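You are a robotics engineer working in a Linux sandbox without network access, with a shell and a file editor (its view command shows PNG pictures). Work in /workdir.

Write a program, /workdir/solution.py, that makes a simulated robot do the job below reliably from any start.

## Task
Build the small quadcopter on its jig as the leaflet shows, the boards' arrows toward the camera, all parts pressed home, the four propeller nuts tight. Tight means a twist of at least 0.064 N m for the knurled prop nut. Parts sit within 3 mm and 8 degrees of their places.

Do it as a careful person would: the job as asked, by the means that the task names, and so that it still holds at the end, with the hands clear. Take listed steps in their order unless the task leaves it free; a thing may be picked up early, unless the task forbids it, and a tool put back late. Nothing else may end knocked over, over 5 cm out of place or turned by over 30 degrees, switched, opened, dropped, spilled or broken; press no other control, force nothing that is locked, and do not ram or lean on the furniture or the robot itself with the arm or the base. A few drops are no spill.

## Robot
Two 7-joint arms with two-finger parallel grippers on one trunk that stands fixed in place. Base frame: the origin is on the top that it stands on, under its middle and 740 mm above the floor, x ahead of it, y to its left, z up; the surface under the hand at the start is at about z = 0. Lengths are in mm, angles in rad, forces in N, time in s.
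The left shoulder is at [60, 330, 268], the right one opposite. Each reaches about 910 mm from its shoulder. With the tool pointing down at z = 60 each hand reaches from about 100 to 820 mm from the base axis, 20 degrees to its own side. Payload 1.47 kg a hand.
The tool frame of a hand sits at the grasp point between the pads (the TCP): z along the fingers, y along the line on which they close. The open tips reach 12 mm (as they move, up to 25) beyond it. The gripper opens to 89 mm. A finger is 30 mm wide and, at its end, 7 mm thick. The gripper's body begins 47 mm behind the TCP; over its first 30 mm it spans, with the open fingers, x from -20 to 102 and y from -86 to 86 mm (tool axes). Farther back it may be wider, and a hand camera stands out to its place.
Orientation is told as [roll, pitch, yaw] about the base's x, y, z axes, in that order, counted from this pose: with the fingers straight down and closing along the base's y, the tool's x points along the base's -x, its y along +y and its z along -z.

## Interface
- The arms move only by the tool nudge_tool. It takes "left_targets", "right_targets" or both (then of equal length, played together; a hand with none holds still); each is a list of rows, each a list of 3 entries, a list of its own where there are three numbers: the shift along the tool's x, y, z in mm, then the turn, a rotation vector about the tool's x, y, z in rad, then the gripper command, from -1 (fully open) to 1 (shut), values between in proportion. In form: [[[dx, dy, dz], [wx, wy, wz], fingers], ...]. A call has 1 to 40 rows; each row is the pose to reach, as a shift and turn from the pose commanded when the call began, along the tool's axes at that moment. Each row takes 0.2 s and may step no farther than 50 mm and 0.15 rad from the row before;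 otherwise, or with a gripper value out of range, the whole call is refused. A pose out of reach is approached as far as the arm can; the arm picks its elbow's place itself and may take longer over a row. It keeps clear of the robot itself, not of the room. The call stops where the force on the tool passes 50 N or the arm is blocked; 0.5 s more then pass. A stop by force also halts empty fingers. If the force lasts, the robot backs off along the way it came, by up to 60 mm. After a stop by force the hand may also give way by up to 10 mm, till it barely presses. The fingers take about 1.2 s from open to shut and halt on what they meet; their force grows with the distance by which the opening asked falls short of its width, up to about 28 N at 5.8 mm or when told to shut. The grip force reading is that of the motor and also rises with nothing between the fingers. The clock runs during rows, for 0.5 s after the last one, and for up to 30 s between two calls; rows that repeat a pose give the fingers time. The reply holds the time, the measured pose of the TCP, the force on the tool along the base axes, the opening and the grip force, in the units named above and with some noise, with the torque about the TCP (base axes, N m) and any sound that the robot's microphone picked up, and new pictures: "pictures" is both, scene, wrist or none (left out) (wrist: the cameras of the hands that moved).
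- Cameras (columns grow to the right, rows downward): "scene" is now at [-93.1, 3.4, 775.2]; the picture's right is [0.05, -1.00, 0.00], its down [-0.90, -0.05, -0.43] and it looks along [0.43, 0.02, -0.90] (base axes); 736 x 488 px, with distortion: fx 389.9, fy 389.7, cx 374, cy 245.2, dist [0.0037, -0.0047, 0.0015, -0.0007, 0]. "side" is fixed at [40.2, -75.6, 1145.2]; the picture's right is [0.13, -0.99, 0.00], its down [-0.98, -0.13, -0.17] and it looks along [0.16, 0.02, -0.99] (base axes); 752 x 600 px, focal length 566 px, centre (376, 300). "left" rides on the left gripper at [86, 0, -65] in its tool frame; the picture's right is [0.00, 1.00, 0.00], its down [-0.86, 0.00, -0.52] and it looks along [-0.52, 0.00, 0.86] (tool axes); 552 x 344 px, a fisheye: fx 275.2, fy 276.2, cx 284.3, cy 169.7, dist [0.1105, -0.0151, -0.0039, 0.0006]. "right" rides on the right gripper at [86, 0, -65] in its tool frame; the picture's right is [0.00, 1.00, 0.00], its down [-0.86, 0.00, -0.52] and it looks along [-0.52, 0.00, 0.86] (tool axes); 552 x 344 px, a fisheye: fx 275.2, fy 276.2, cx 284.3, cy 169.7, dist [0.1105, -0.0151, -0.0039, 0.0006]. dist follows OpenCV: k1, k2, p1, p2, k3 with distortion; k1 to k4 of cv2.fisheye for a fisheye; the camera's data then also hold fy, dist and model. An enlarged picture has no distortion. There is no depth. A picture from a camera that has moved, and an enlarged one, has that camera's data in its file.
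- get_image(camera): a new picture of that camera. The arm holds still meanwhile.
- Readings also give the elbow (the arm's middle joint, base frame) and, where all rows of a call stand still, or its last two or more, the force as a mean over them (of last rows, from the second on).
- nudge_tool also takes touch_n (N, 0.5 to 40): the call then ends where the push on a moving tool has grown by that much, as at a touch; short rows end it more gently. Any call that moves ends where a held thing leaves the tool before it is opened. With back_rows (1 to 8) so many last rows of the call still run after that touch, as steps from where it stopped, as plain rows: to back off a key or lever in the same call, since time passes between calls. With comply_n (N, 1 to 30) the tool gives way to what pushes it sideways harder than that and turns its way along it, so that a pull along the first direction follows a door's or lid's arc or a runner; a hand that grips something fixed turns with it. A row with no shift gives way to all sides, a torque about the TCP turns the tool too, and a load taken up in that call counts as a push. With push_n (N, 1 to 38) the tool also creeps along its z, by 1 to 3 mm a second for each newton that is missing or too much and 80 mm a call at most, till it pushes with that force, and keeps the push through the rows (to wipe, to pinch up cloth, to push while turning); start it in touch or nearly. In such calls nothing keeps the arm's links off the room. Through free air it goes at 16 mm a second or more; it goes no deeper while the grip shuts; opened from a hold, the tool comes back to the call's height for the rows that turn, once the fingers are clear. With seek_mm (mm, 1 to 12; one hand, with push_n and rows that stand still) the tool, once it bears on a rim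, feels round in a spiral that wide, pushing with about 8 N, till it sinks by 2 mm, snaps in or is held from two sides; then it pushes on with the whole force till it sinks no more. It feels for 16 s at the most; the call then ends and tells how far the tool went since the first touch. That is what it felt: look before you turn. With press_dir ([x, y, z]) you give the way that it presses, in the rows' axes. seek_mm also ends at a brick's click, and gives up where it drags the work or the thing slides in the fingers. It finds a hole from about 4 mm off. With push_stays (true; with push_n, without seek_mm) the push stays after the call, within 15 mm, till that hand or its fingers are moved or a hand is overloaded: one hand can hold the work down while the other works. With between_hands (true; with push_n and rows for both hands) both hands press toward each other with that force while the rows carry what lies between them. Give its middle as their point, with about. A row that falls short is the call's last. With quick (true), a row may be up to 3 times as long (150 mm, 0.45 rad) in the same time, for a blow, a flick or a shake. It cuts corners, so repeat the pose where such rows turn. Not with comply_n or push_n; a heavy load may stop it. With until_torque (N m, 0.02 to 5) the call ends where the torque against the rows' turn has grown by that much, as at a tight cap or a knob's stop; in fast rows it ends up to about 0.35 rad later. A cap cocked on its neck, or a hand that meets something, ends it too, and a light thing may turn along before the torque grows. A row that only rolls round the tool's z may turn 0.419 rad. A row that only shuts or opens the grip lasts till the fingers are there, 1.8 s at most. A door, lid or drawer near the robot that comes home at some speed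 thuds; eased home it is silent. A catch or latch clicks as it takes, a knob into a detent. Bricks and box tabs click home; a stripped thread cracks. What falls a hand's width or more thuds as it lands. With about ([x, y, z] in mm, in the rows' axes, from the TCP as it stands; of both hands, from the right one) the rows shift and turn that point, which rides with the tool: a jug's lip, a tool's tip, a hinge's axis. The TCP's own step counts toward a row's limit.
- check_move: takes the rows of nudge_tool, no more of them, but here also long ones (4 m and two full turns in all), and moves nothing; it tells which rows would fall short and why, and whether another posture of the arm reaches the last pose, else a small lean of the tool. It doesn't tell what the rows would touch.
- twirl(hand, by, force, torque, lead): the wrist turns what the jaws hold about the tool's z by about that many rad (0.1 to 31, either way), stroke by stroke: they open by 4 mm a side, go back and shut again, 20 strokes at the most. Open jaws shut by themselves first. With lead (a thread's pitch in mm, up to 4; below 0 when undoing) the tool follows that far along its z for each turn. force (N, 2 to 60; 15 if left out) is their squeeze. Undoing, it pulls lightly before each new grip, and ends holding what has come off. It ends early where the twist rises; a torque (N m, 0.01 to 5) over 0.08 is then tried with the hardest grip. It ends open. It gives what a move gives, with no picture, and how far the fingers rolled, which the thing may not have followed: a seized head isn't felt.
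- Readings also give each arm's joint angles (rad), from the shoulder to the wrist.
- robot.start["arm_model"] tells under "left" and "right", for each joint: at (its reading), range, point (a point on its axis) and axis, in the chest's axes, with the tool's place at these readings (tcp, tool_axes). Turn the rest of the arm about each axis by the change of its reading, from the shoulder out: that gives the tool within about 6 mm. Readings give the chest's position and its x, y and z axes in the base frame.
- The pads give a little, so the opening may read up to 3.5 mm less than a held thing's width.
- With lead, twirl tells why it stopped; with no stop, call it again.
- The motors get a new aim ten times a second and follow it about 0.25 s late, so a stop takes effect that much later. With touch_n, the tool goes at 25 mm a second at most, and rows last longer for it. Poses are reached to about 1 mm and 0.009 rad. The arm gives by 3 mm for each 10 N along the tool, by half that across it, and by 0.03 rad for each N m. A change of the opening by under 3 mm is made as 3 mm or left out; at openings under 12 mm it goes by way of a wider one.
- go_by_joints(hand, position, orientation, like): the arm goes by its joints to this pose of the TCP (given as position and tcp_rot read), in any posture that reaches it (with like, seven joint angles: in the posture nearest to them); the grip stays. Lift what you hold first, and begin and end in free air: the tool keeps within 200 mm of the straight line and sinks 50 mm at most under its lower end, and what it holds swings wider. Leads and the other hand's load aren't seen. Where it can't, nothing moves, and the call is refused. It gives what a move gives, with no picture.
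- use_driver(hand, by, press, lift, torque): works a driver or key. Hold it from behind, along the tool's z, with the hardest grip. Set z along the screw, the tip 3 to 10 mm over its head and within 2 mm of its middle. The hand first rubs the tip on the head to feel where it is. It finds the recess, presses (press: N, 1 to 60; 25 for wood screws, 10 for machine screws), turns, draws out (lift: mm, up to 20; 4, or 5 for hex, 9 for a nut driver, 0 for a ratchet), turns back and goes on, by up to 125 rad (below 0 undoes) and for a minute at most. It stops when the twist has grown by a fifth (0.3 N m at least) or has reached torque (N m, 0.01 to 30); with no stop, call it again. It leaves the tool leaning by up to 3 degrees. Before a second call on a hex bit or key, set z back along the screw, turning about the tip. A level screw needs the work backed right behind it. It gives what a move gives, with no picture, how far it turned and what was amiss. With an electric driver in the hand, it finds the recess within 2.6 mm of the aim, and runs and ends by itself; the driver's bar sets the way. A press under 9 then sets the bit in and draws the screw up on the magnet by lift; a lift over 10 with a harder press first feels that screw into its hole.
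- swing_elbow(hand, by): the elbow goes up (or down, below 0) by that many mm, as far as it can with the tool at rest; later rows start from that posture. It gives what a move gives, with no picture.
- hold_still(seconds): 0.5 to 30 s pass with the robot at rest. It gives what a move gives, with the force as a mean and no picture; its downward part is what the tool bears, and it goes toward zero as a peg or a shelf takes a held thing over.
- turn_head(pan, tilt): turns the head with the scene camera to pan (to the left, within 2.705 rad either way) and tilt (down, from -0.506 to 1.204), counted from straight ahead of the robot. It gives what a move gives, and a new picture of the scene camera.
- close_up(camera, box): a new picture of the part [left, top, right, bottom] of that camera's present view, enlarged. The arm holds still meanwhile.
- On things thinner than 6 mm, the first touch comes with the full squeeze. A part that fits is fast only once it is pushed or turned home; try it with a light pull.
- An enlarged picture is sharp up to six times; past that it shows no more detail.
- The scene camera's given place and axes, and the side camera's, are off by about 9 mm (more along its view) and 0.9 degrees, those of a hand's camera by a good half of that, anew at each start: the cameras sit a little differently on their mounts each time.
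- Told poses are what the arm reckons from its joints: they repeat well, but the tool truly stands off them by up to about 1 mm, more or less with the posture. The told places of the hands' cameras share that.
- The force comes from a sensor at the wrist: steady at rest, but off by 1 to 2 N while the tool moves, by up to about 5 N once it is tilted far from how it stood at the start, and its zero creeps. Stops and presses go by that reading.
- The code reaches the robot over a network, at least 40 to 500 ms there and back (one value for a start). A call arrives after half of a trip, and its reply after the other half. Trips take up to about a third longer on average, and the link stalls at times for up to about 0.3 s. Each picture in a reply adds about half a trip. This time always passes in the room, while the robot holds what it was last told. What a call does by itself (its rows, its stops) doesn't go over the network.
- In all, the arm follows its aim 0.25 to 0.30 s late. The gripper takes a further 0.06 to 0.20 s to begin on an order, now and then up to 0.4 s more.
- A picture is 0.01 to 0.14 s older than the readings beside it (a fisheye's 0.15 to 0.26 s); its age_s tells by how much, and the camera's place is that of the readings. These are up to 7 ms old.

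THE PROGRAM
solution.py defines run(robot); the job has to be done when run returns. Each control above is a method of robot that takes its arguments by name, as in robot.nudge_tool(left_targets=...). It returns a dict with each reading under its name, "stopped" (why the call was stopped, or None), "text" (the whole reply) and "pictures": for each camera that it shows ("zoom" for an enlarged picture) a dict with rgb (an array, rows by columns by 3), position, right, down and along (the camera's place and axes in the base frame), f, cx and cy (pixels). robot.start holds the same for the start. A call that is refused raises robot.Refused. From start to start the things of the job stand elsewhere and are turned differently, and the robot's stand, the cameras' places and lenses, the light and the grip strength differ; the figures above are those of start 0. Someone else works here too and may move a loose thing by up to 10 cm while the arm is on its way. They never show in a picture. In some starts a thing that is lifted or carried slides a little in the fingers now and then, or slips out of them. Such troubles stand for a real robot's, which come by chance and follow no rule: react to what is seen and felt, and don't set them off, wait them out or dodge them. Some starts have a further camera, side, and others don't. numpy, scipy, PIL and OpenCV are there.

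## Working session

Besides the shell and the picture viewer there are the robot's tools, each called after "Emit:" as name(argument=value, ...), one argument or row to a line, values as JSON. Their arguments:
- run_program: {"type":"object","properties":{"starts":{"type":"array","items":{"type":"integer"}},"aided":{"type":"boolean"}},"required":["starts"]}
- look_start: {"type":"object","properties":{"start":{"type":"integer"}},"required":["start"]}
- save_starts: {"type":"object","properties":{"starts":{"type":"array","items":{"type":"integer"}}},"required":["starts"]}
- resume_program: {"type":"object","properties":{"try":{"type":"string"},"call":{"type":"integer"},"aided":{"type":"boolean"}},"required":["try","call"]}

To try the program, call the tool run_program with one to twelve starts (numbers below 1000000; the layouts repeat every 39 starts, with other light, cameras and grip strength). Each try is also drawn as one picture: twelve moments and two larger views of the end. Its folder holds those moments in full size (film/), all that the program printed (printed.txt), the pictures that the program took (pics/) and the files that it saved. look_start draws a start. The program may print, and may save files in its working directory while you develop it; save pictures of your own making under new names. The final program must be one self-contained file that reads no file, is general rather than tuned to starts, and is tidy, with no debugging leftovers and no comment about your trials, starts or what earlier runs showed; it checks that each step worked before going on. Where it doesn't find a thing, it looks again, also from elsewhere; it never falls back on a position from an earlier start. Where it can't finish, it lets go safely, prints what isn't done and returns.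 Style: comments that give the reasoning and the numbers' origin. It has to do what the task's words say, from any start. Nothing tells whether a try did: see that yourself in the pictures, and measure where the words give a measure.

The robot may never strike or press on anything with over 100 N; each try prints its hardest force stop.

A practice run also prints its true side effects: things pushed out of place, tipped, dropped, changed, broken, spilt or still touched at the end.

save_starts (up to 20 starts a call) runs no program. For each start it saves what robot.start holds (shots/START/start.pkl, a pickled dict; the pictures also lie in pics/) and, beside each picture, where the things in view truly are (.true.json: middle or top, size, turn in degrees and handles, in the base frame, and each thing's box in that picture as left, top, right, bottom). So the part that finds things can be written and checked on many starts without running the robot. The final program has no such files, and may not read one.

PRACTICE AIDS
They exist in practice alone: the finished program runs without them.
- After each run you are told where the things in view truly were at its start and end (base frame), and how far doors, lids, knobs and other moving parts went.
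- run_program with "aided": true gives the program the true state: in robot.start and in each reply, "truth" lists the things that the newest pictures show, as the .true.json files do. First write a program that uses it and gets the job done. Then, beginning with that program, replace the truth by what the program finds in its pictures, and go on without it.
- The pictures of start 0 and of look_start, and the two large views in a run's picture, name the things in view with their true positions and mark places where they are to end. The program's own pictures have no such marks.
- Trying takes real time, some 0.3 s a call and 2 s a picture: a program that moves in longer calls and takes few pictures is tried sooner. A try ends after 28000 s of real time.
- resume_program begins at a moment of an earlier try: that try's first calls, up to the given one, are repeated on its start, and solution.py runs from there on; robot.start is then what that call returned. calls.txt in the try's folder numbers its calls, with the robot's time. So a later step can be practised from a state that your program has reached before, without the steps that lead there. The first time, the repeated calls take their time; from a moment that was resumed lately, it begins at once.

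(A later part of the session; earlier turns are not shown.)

```bash
cd /workdir && cat src/70_planning.py src/60_seeing.py
```

```text
# ---------------------------------------------------------------------------------------------
# Choosing how to take a part and where to set it.
# ---------------------------------------------------------------------------------------------

MARGINS = (5.0, 0.0), (2.5, 3.0)    # room for each finger beside the part, and what it costs
RELEASE_MARGIN = 2.5
EASY_COST = 14                      # beyond it, a way round by a free spot of the table is weighed too
SKEW_COST = 8
FINISHED_RADIUS = 135               # of the quadcopter with its guards
ANTENNA_HEAD = 58.2                 # from the antenna's foot to the middle of its head, where it is taken

# pose: the tool's, in the part's axes. width: the part's, between the pads.
# let_go, rest: the part's pose over its goal as the fingers open, and as it then comes to lie.
Grip = collections.namedtuple("Grip", "cost pose width let_go rest", defaults=(np.eye(4), np.eye(4)))


def finger_pose(width, x, z, tilt):
    """The tool's pose with the +x corner of its tips at (x, 0, z), tilted about y."""
    return shift(x, 0, z) @ turn(y=tilt) @ FINGERS_DOWN @ shift(FINGER_HALF_WIDTH, 0, -tip_reach(width))


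def sides_as_it_lies(part):
    """The level pose on the table under where the part is taken, and its sides (see Kind) about that."""
    kind = part.kind
    if not part.is_lying() or not part.lies_about(kind.rests[0], 0.5) or lean(kind.rests[0]) == 0:
        return np.eye(4), kind.sides
    foot = shift(kind.cloud[:, 0].max(), 0, ANTENNA_HEAD if kind is ANTENNA else kind.middle[2]) @ turn(y=-np.pi / 2)
    return foot, all_round(2 if kind is ANTENNA else 4, kind.sides[0][1], 0.9)


def upright_grips(part):
    """The grips from straight above. The receiver sits so near a standoff that some take it off centre."""
    foot, sides = sides_as_it_lies(part)
    return [Grip(0.2 * abs(aside) + (width - sides[0][1]) / 15,
                 foot @ turn(z=angle) @ finger_pose(width, FINGER_HALF_WIDTH + aside, tips, 0), width)
            for angle, width, tips in sides for aside in ((0, -2.5, 2.5) if part.kind is RECEIVER else (0,))]


def fetching_grips(part):
    """All grips that serve to fetch a part from an awkward place, as by an arm's base or the head's post.

    They may be tilted, off centre, or askew, so that the part turns as the pads close on it.
    """
    foot, sides = sides_as_it_lies(part)
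    ways = [((width - sides[0][1]) / 15, foot @ turn(z=angle), width, tips) for angle, width, tips in sides]
    for angle in np.arange(24) * np.pi / 12:
        x, y, _ = carry(inverse(foot @ turn(z=angle)), part.kind.cloud).T
        y = y[np.abs(x) < FINGER_HALF_WIDTH + 2]
        if np.ptp(y) < 1.5 * sides[0][1] and all(abs(wrap(angle - side[0])) > 0.1 for side in sides):
            ways.append((SKEW_COST, foot @ turn(z=angle) @ shift(y=(y.min() + y.max()) / 2), np.ceil(np.ptp(y)), 1.2))
    # A tilted finger is centred on the part 5 mm above its low corner.
    grips = upright_grips(part) + [
        Grip(cost + 12 * tilt + 12 * aside / sides[0][1],
             middle @ finger_pose(width, 5 / np.tan(2 * tilt) + aside, tips, tilt) @ turn(z=flip), width)
        for (cost, middle, width, tips), tilt, aside, flip
        in itertools.product(ways, (0.2, 0.35, 0.5, 0.65, 0.85), (0, 6, 11, 15), (0, np.pi))
        if aside < (sides[0][1] / 2 - 2 if cost < SKEW_COST else 7)]
    rest = part.kind.grounded(part.kind.rests[0]) if lean(foot) else np.eye(4)
    return [grip._replace(let_go=rest, rest=rest) for grip in grips]


def raising_grips():
    """The grips on the lying antenna's head from which the hand can raise it; slant is the tool's angle from its axis."""
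    depth, width = ANTENNA.cloud[:, 0].max() - 0.8, ANTENNA.sides[0][1]
    return [Grip(5 * (slant - 0.55),
                 finger_pose(width, depth, ANTENNA_HEAD - depth / np.tan(2 * slant), -slant) @ turn(z=flip), width)
            for slant in (0.55, 0.68) for flip in (0, np.pi)]


def landings(kind, axes):
    """(cost, let_go, rest) for the poses at which a part that is turned about the y of these axes may be let go.

    It rolls over its lowest edge to where its middle is lowest, which has to be sure by 9 degrees and more.
    """
    def rolled(i):
        lower = min(range(max(0, i - 1), min(len(poses), i + 2)), key=lambda i: carry(poses[i], kind.middle)[2])
        return i if lower == i else rolled(lower)

    angles = np.arange(-9, 190, 3)
    poses = [kind.grounded(turn(y=angle) @ inverse(axes)) for angle in np.radians(angles)]
    ends = np.array([rolled(i) for i in range(len(poses))])
    for i in np.flatnonzero(np.isin(angles, (0, 12, 24, 39, 66, 72, 90, 102, 114, 180))):
        leeway = np.abs(angles - angles[i])[ends != ends[i]].min(initial=90)
        if leeway > 9:
            let_go, rest = poses[i], poses[ends[i]]
            edge = kind.cloud[carry(let_go, kind.cloud)[:, 2].argmin()]
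            yield (300 / leeway ** 2 + 3 * (lean(let_go) - lean(rest)) ** 2,
                   shift((carry(rest, edge) - carry(let_go, edge))[0]) @ let_go, rest)


def turning_grips(part):
    """The grips that turn a part toward how it should lie, about the level line on which the fingers close.

    The hand tilts one way to take it and the other way to set it down, so both corners of the tips
    come near the table and the pads bite only so deep. A part may take two turns.
    """
    def awry(pose):
        return abs(lean(pose) - lean(kind.rests[0]) * (kind is ANTENNA))

    kind, grips = part.kind, []
    for spin in np.arange(0, 6.28, np.pi / 2 if kind.period else np.pi / 4):
        axes = turn(z=spin)
        points, (x, y, z) = kind.cloud @ axes[:3, :3], (part.pose @ axes)[2, :3]
        now, width = np.arctan2(-x, z), round(np.ptp(points[:, 1]), 1)
        if abs(y) > 0.45 or -3 < now < -0.1 or width > 70:
            continue
        # Where the pads touch it; of its two sides, the one with less of that counts.
        patch = min((points[side > side.max() - 0.3] for side in (points[:, 1], -points[:, 1])), key=len)
        middle = shift(patch[:, 0].mean(), points[:, 1].max() - width / 2, patch[:, 2].mean())
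        hand, tip = hand_model(width + 10, width)[1], tip_reach(width)
        for (cost, let_go, rest), tilt, aside, flip in itertools.product(
                landings(kind, axes), np.arange(-1, 1.1, 0.125), (0, -5, 5, -8.5, 8.5, -12, 12, -15, 15), (0, np.pi)):
            tool = middle @ turn(y=tilt - now) @ FINGERS_DOWN @ turn(z=flip) @ shift(aside, 0, -tip)
            ends = [shift(z=-kind.lowest(part.pose)) @ part.pose @ axes @ tool, let_go @ axes @ tool]
            tilts = np.array([np.pi - lean(end) for end in ends])
            if tilts.max() > 1.35:
                continue
            across, _, along = carry(inverse(tool), patch).T
            depth = min([along.max() - tip + 3, 12] + [(carry(end, hand)[:, 2].min() - 0.8) / -end[2, 2] for end in ends])
            # The pads end 1.3 mm short of the tips.
            bite = np.minimum(tip + depth - 1.3 - along, 2 * (FINGER_HALF_WIDTH - np.abs(across))).max()
            if bite > 3:
                cost += 20 / min(bite, 10) + 0.1 * abs(aside) + 2 * tilts @ tilts
                cost += 12 * (awry(rest) > 0.3) * (1 + 2 * (awry(rest) > awry(part.pose) - 0.7))
                grips.append(Grip(cost, axes @ tool @ shift(z=depth), width, let_go, rest))
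    return grips


def snatching_grips(part):
    """The last resort for a part that has fallen into a corner: the pads close on its middle from any side.

    It turns to fit them, so it is let go a little above the table and has to be measured anew.
    """
    cloud, grips, let_go = part.cloud(), [], shift(z=4) @ part.kind.grounded(part.pose)
    for yaw, tilt, roll, aside, depth in itertools.product(
            np.arange(24) * np.pi / 12, (0, -0.35, 0.35, -0.7, 0.7), (0, -0.2, 0.2), (0, -7, 7, -13, 13), (0, 3)):
        tips = shift(*part.centre()) @ turn(z=yaw) @ turn(y=tilt) @ turn(x=roll) @ FINGERS_DOWN @ shift(aside, 0, depth)
        x, y, z = carry(inverse(tips), cloud).T
        y = y[(np.abs(x) < FINGER_HALF_WIDTH + 2) & (z < 2)]
        width = np.ceil(np.ptp(y))
        if width < min(70, 2 * part.kind.sides[0][1]):
            cost = 12 * width / part.kind.sides[0][1] + 4 * abs(tilt) + 20 * abs(roll) + 0.3 * abs(aside) - 2 * depth
            tool = tips @ shift(0, (y.min() + y.max()) / 2, -tip_reach(width))
            grips.append(Grip(cost, inverse(part.pose) @ tool, width, let_go, let_go))
    return grips


class Move:
    """An arm takes a part with a grip, opened by margin a side, and sets it on a spot."""

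    def __init__(self, cost, arm, part, grip, margin, spot):
        self.cost, self.arm, self.part, self.margin, self.spot = cost, arm, part, margin, spot
        self.kind, self.grip, self.width = part.kind, grip.pose, grip.width
        self.taken = grip.pose              # the grip before the part could slide in the fingers
        self.goal = spot @ grip.let_go      # the part's pose as the fingers open
        self.after = spot @ grip.rest       # and once it has come to rest
        self.seat = self.on_frame = None    # for a move onto the frame: the goal in the frame's axes


class Planner:
    def __init__(self, mover):
        self.mover, self.room = mover, mover.room

    def picks(self, part, grips):
        """(cost, arm, grip, margin) for each way to take a part, the cheapest first.

        Weighing the risk takes time, so it waits till a way comes up. The result can be copied.
        """
        mover, room, pose = self.mover, self.room, part.pose
        cloud = room.cloud_near(part.centre(), [part])
        ways = list(itertools.product(grips, MARGINS, mover.arms))
        queue = sorted((grip.cost + dearer + mover.arm_cost(arm, pose @ grip.pose), False, i)
                       for i, (grip, (_, dearer), arm) in enumerate(ways))

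        def in_order():
            while queue and queue[0][0] < np.inf:
                cost, weighed, i = heapq.heappop(queue)
                grip, (margin, _), arm = ways[i]
                tool, opening = pose @ grip.pose, grip.width + 2 * margin
                if not weighed:
                    heapq.heappush(queue, (cost + room.risk(tool, opening, grip.width, cloud), True, i))
                elif mover.workable(arm, tool, opening):
                    yield cost, arm, grip, margin
        return itertools.tee(in_order(), 1)[0]

    def best_move(self, part, picks, goals):
        """The cheapest move of a part to one of these poses, which lie at one place; or None."""
        mover, room, known, best, rivals = self.mover, self.room, {}, None, 0
        cloud = room.cloud_near(goals[0][:3, 3], [part])

        def setting_cost(arm, grip, goal):
            tool = goal @ grip.let_go @ grip.pose
            key = grip.width, *np.rint(tool[:3] * [20, 20, 20, 1]).ravel()
            if key not in known:
                known[key] = room.risk(tool, grip.width + 2 * RELEASE_MARGIN, grip.width, cloud)
            return known[key] + mover.arm_cost(arm, tool) - ARM_CHANGE_COST * (arm is not mover.active)

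        for cost, arm, grip, margin in itertools.islice(copy.copy(picks), 60):
            if best and (cost > best.cost or rivals > 5):
                break
            rivals += best is not None
            for more, goal in sorted(((setting_cost(arm, grip, goal), goal) for goal in goals), key=lambda e: e[0]):
                if cost + more >= (best.cost if best else np.inf):
                    break
                if mover.workable(arm, goal @ grip.let_go @ grip.pose, grip.width + 2 * RELEASE_MARGIN):
                    best = Move(cost + more, arm, part, grip, margin, goal)
        return best

    def to_seat(self, part, seat):
        """The move onto a seat. The antenna is taken on a slant, so that the hand can raise it."""
        grips = raising_grips() if part.kind is ANTENNA else upright_grips(part)
        if part.kind is DECK:
            # Only fingers that close across it fit into its pocket afterwards.
            grips = [grip for grip in grips if grip.width == DECK.sides[0][1]]
        move = self.best_move(part, self.picks(part, grips), [self.room.frame @ pose for pose in seat.poses])
        if move:
            move.seat, move.on_frame = seat, inverse(self.room.frame) @ move.goal
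        return move

    def free_spots(self, part):
        """The table's roomiest spots in easy reach, apart from one another; each as twelve level poses."""
        mover, room = self.mover, self.room
        points = room.table_points(12)
        taken = np.vstack([points[~room.seen_free(points)]] + [other.cloud()[::10] for other in room.likely()])
        from_frame = np.linalg.norm(points - room.frame[:3, 3], axis=1)
        roominess = np.min([spatial.KDTree(taken[:, :2]).query(points[:, :2])[0], from_frame - FINISHED_RADIUS]
                           + [solid.distance(points) for solid in room.rack.values()]
                           + [solid.distance(points) - 60 for solid in room.tall], axis=0)
        costs = from_frame / 100 - np.minimum(roominess, part.kind.radius + 45) / 8
        # Beside and behind the head's post the arms hardly get through.
        costs[(roominess < part.kind.radius + 12) | (points[:, 0] < 140)] = np.inf
        for i in np.flatnonzero(costs < np.inf):
            costs[i] += min(mover.arm_cost(arm, shift(*points[i])) for arm in mover.arms)
        for _ in range(5):
            spot = points[costs.argmin()]
            if costs.min() < np.inf:
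                yield [shift(*spot[:2]) @ turn(z=angle) for angle in np.arange(12) * np.pi / 6]
            costs[np.linalg.norm(points - spot, axis=1) < 90] = np.inf

    def to_table(self, part, grips, onward=lambda pose: 0):
        """A move to a free spot. onward tells what it costs to go on from the part's pose there."""
        picks, best = self.picks(part, grips), None
        if next(copy.copy(picks), None) is None:
            return None
        # The spots take turns, each time with the part turned another way.
        for count, goals in enumerate(list(self.free_spots(part)) * 12):
            move = self.best_move(part, picks, goals) if goals else None
            goals[:] = [goal for goal in goals if move and goal is not move.spot]
            if move:
                more = onward(move.after)
                move.cost += more
                if move.cost < (best.cost if best else np.inf):
                    best = move
                if more < EASY_COST or (best and count > 8):
                    break
        return best

    def refuges(self, move):
        """Poses at which a part that is in the fingers can be set down: where it lay, then on free spots."""
        yield move.part.pose
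        as_it_lay = move.kind.grounded(move.part.pose)
        picks = [(0, move.arm, Grip(0, move.grip, move.width, as_it_lay, as_it_lay), move.margin)]
        moves = (self.best_move(move.part, picks, goals) for goals in self.free_spots(move.part))
< truncated lines 266-347 >
...(-0.6, -0.1)):
            picture = self.robot.turn_head(pan=pan + more_pan, tilt=tilt + more_tilt)["pictures"]["scene"]
            self.scene_wood = wood_colour(picture["rgb"])[2]
            self.head_view = View(picture, wood=self.scene_wood)
            doubled = dict(picture, rgb=cv2.resize(picture["rgb"], None, fx=2, fy=2, interpolation=cv2.INTER_CUBIC),
                           **{key: 2 * picture[key] for key in ("f", "cx", "cy")})
            rough = find_frame(View(doubled, wood=self.scene_wood))[1]
            if rough is not None:
                enlarged, = self.scene_tiles(carry(rough, ring_of(140, 0)), 1)
                merit, frame = find_frame(View(enlarged, wood=self.scene_wood))
                if merit > LEAST_MERIT:
                    return frame, picture, enlarged
        raise Trouble("the frame is not to be seen")

    def survey(self):
        """Finds the frame, the leaflet and the parts."""
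        mover = self.mover
        mover.stand_aside()
        rough, picture, enlarged = self.spot_frame()
        bases = [arm.kin.base for arm in mover.arms]
        self.room = mover.room = Room(rough, self.head_view, bases)
        for arm in mover.arms:
            mover.travel(arm, mover.parking(arm))
        tiles = self.scene_tiles(self.room.table_points(40), 3)
        self.take_up(min(mover.arms, key=lambda arm: mover.arm_cost(arm, rough)))
        # The frame as the hand measured it tells how the head's camera is off.
        view, frame = View(enlarged), self.room.frame
        start = rough @ turn(z=np.pi * (frame[:3, 0] @ rough[:3, 0] < 0))
        seen = refine([view], FRAME, frame, (6, 6, 9, 0.012, 0.012, 0.012), view.pose, start, (3, 2, 1.5, 1, 1, 0.7))
        self.scene_correction = frame @ inverse(seen.pose)
        self.head_view = View(picture, self.scene_correction)
        self.room = mover.room = Room(frame, self.head_view, bases)
        self.take_in_scene(tiles)

    def frame_shots(self, arm, height, angles):
        """(tool pose, picture) of the frame with the hand turned by each of these angles."""
        place, shots = self.room.frame[:3, 3], []
        above = shift(*place[:2], height) @ turn(z=np.arctan2(*(place - arm.kin.base)[1::-1]))
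        for angle, aside in zip(angles, (35, -35, 35, -35)):
            tools = (above @ shift(-nearer, aside) @ turn(z=angle + np.pi) @ FINGERS_DOWN for nearer in (0, 50, 100))
            for tool in (tool for tool in tools if self.mover.workable(arm, tool, arm.opening)):
                with contextlib.suppress(Trouble):
                    self.mover.travel(arm, tool)
                    shots.append((arm.pose, arm.photo(place, 120)))
                    break
        return shots

    def take_up(self, arm):
        """Makes this the working arm. The first time, finds how its camera sits, and the frame.

        Four pictures with the hand turned tell the two apart; where they fail, four more are taken.
        """
        room = self.room
        self.mover.use(arm)
        if arm.frame is None:
            shots, shape = self.frame_shots(arm, 160, (-2.3, -0.8, 0.8, 2.3)), room.assembly()
            found = (hand_eye(shots, shape, room.frame)
                     or hand_eye(shots + self.frame_shots(arm, 210, (1.8, 0.4, -0.4, -1.8)), shape, room.frame))
            if found is None:
                raise Trouble(f"the {arm.side} hand's camera cannot make out the frame")
            arm.mount, arm.frame = found
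            arm.wood = np.median([wood_colour(picture["rgb"])[2] for _, picture in shots], axis=0)
        room.frame = arm.frame

    # Keeping track of the loose parts

    def fallen_sightings(self, view, kind):
        """A part that has fallen may lie on any face, and also on the jig, the rack or another part."""
        room, things = self.room, spatial.KDTree(self.room.cloud())

        def sift(places):
            for place, rise in itertools.product(places, range(0, 60, 10)):
                place = place + (view.eye - place) * rise / (view.eye - place)[2]
                if room.on_table(place[None], or_jig=True)[0] and (rise == 0 or things.query([*place[:2], rise])[0] < 7):
                    yield place

        ignored = view.covered(room.leaflet + room.plinths + view.screens, 1) | view.speckled(room.look_alikes(kind), 2)
        found = sightings(view, kind, kind.faces(), sift, ignored)
        for part in found:
            part.fallen = True
            # Among other things, chance likenesses are commoner.
            if kind.lowest(part.pose) > 5 or not room.on_table(part.centre()[None])[0]:
                part.merit = (part.merit + LEAST_MERIT) / 2
        if found and kind.radius > 25:
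            # A large part that lies tilted matches poorly, so the best sighting counts in any case.
            best = max(found, key=lambda part: part.merit)
            best.merit = max(best.merit, 1.01 * LEAST_MERIT)
        return found

    def take_in(self, views, kinds, barred):
        """Looks for these kinds in the views, and forgets parts that are not where they were."""
        room, shown = self.room, []
        found = [part for view in views for kind in self.lost for part in self.fallen_sightings(view, kind)]
        masks = [room.masked(view) for view in views]
        for (view, masked), part in itertools.product(zip(views, masks), room.loose):
            if not part.fallen and view.lookup(~masked, part.cloud()[::10]).mean() > 0.8:
                merit, pose = locate(view, part.kind, swivelled(part.kind, part.pose, (-0.1, 0, 0.1)), 12)
                found.append(Part(part.kind, pose, merit))
                shown.append(part)
        room.loose = [part for part in room.loose if part not in shown]
        kinds = {*kinds, *(part.kind for part in found if part.merit < 0.5)}
        for kind, (view, masked) in itertools.product(KINDS, zip(views, masks)):
            if kind in kinds and kind not in self.lost and room.needed(kind):
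                found += sightings(view, kind, kind.rests,
                                   lambda places: places[room.on_table(places) & ~view.lookup(masked, places)])
        # A large part that convinces goes first, since a patch on it may look like a small one.
        for part in sorted(found, key=lambda part: -part.merit - (part.merit > FAIR_MERIT and part.kind.radius > 25)):
            rivals = room.loose + [other for other in barred if other.kind is part.kind]
            if (part.merit > LEAST_MERIT and room.on_table(part.centre()[None], part.fallen)[0]
                    and not any(overlap(part, other) for other in rivals)):
                room.add(part)

    def take_in_scene(self, tiles):
        room = self.room
        views = [View(picture, self.scene_correction, wood=self.scene_wood) for picture in tiles]
        self.take_in(views, KINDS, self.dismissed)
        room.overviews, room.last_sight = [room.sight(view) for view in views], None
        points = room.table_points(12)
        self.unexplored = points[~np.any([view.lookup(room.known(view), points) for view in views], axis=0)]

    def look_down_on(self, point, dislike, height=LOOK_HEIGHT):
        """Brings a hand camera over a point and gives its arm. dislike rates a place of the camera."""
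        mover, options = self.mover, []
        for arm, yaw, back in itertools.product(mover.arms, np.arange(16) * np.pi / 8, (0, 60, -50, 125)):
            tool = shift(point[0], point[1], height) @ turn(z=yaw) @ FINGERS_DOWN @ shift(back)
            eye = (tool @ HAND_CAMERA)[:3, 3]
            # A camera that stands back looks between the fingers.
            opening = max(arm.opening, 50) if back > 0 else arm.opening
            if not self.room.hidden(np.array([point]), eye)[0]:
                options.append((mover.arm_cost(arm, tool) + abs(back) / 40 + dislike(eye), arm, tool, opening))
        possible = ((arm, tool, opening) for _, arm, tool, opening in sorted(options, key=lambda option: option[0])
                    if self.room.clearance(carry(tool, mover.hand_points(opening))) > 15
                    and mover.workable(arm, tool, opening))
        for arm, tool, opening in itertools.islice(possible, 4):
            try:
                self.take_up(arm)
                mover.travel(arm, tool)
                if opening > arm.opening:
                    arm.set_opening(opening)
                return arm
            except Trouble as trouble:
                print(f"Trying another view: {trouble}.")
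        raise Trouble("no hand camera gets there")

    def look_round(self, arm, point, radius, kind):
        view = arm.view(point, radius)
        self.take_in([view], [kind] + self.room.wanting(), [part for part in self.dismissed if part.fallen])
        self.room.last_sight = self.room.sight(view)
        return view

    def explore(self, kind):
        """Looks with a hand at a patch of table that has not been made out; large and near ones first."""
        room, points = self.room, self.unexplored
        sizes = spatial.KDTree(points).query_ball_point(points, 40, return_length=True)
        aim = points[np.argmax(sizes - np.linalg.norm(points - room.frame[:3, 3], axis=1) / 8)]
        apart = np.linalg.norm(points - aim, axis=1)
        done = apart < 110
        try:
            arm = self.look_down_on(aim, lambda eye: 30 * room.hidden(points[done], eye).mean(), height=220)
            view = self.look_round(arm, aim, 160, kind)
            # A part at the edge of what is hidden may show too little of itself.
            blocked = ~view.shows(view.project(points)) | room.hidden(points, view.eye, view.screens)
            done &= (apart < 25) | (spatial.KDTree(points[blocked]).query(points)[0] > 20)
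        except Trouble as trouble:
            print(f"A patch of the table stays unseen: {trouble}.")
        self.unexplored = points[~done]

    def trace(self):
        """Looks for a part that has just fallen, from two sides. It may have bounced or rolled 170 mm."""
        if self.dropped is None:
            return
        (kind, place), self.dropped, eyes = self.dropped, None, []
        self.lost.add(kind)
        with contextlib.suppress(Trouble):
            for _ in range(2):
                arm = self.look_down_on(place, lambda eye: -sum(np.linalg.norm(eye - other) for other in eyes) / 20, 220)
                eyes.append(self.look_round(arm, place, 170, kind).eye)
        with contextlib.suppress(Hopeless):
            self.find(kind, place, patience=300)

    def find(self, kind, dropped_at=None, patience=700):
        """A loose part of this kind, measured; or the one that was dropped at that place.

        If none is known, the head looks again. Then come the doubtful sightings, and the patches
        of the table that the head cannot make out; and all that once more, for a part that lies anyhow.
        The search ends after patience seconds; a close look takes up to 40.
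        """
        def rank(part):
            if dropped_at is not None:
                return np.linalg.norm(part.centre() - dropped_at) / 5 - 100 * part.merit
            return mover.arm_cost(mover.active or mover.arms[0], part.pose) - 100 * min(part.merit, 0.7 + part.fallen)

        mover, room, scans, began = self.mover, self.room, 0, self.mover.clock()
        while mover.clock() < began + patience:
            known = [part for part in room.loose if part.kind is kind
                     and (part.fallen or (dropped_at is None and (scans or part.merit > FAIR_MERIT)))]
            if known:
                try:
                    part = self.examine(min(known, key=rank))
                except Trouble as trouble:
                    print(f"Looking on: {trouble}.")
                    continue
                room.loose = [other for other in room.loose if not other.fallen or other.merit > SURE_MERIT]
                self.lost.intersection_update(room.wanting())
                return part
            if scans and len(self.unexplored):
                self.explore(kind)
            elif scans < 2:
                if scans:
                    self.dismissed, self.lost = [], self.lost | {kind}
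                mover.use(None)
                self.take_in_scene(self.scene_tiles(room.table_points(40), 3))
                scans += 1
            else:
                break
        raise Hopeless(f"no {kind.name} is to be seen")

    def examine(self, part):
        """Measures a loose part and its surroundings from close by; gives it as it is now."""
        if part.measured:
            return part
        kind, place, views = part.kind, part.centre(), []
        try:
            arm = self.look_down_on(place, self.dislike_for(part, []))
            if not part.fallen:
                self.look_round(arm, place, 110, kind)
                found = [other for other in self.room.loose
                         if other.kind is kind and (other.merit > FAIR_MERIT or kind is ANTENNA)
                         and np.linalg.norm(other.centre() - place) < 25]
                if not found:
                    raise Trouble(f"the {kind.name} is not where it was seen")
                part = found[0]
            for _ in range(4):
                if views:
                    arm = self.look_down_on(part.centre(), self.dislike_for(part, views))
                views.append(arm.view(part.centre(), kind.radius + (32 if part.fallen else 10)))
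                part.measured = measure(part, views) and not self.room.is_mounted(part)
                if part.measured:
                    break
            else:
                raise Trouble(f"the {kind.name} cannot be made out")
        except Trouble:
            self.dismissed.append(part)
            self.room.loose = [other for other in self.room.loose if other is not part and (
                other.kind is not kind or np.linalg.norm(other.centre() - part.centre()) > 25)]
            raise
        if part.fallen:
            part.merit = 1.0
            self.room.loose = [other for other in self.room.loose if other is part or not overlap(part, other)]
            self.look_round(arm, part.centre(), 110, kind)
        return part

    def dislike_for(self, part, views):
        """A look should show the whole part, and another one another side.

        The LED of a lying receiver may be on any of its four narrow faces, which show on a slant.
        """
        centre, cloud = part.centre(), part.cloud()[::20]
        faces = np.vstack([part.pose[:3, 1:3].T, -part.pose[:3, 1:3].T])

        def dislike(eye):
            sights = unit(np.array([eye] + [view.eye for view in views]) - centre)
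            cost = 40 * self.room.hidden(cloud, eye).mean()
            cost += 2 * np.exp(1.5 * unit(sights[1:, :2]) @ unit(sights[0, :2])).sum()
            if part.kind is RECEIVER and part.is_lying():
                cost += 10 * np.clip((0.4 - (sights @ faces.T).max(0)) / 0.2, 0, 1).sum()
            return cost
        return dislike
```

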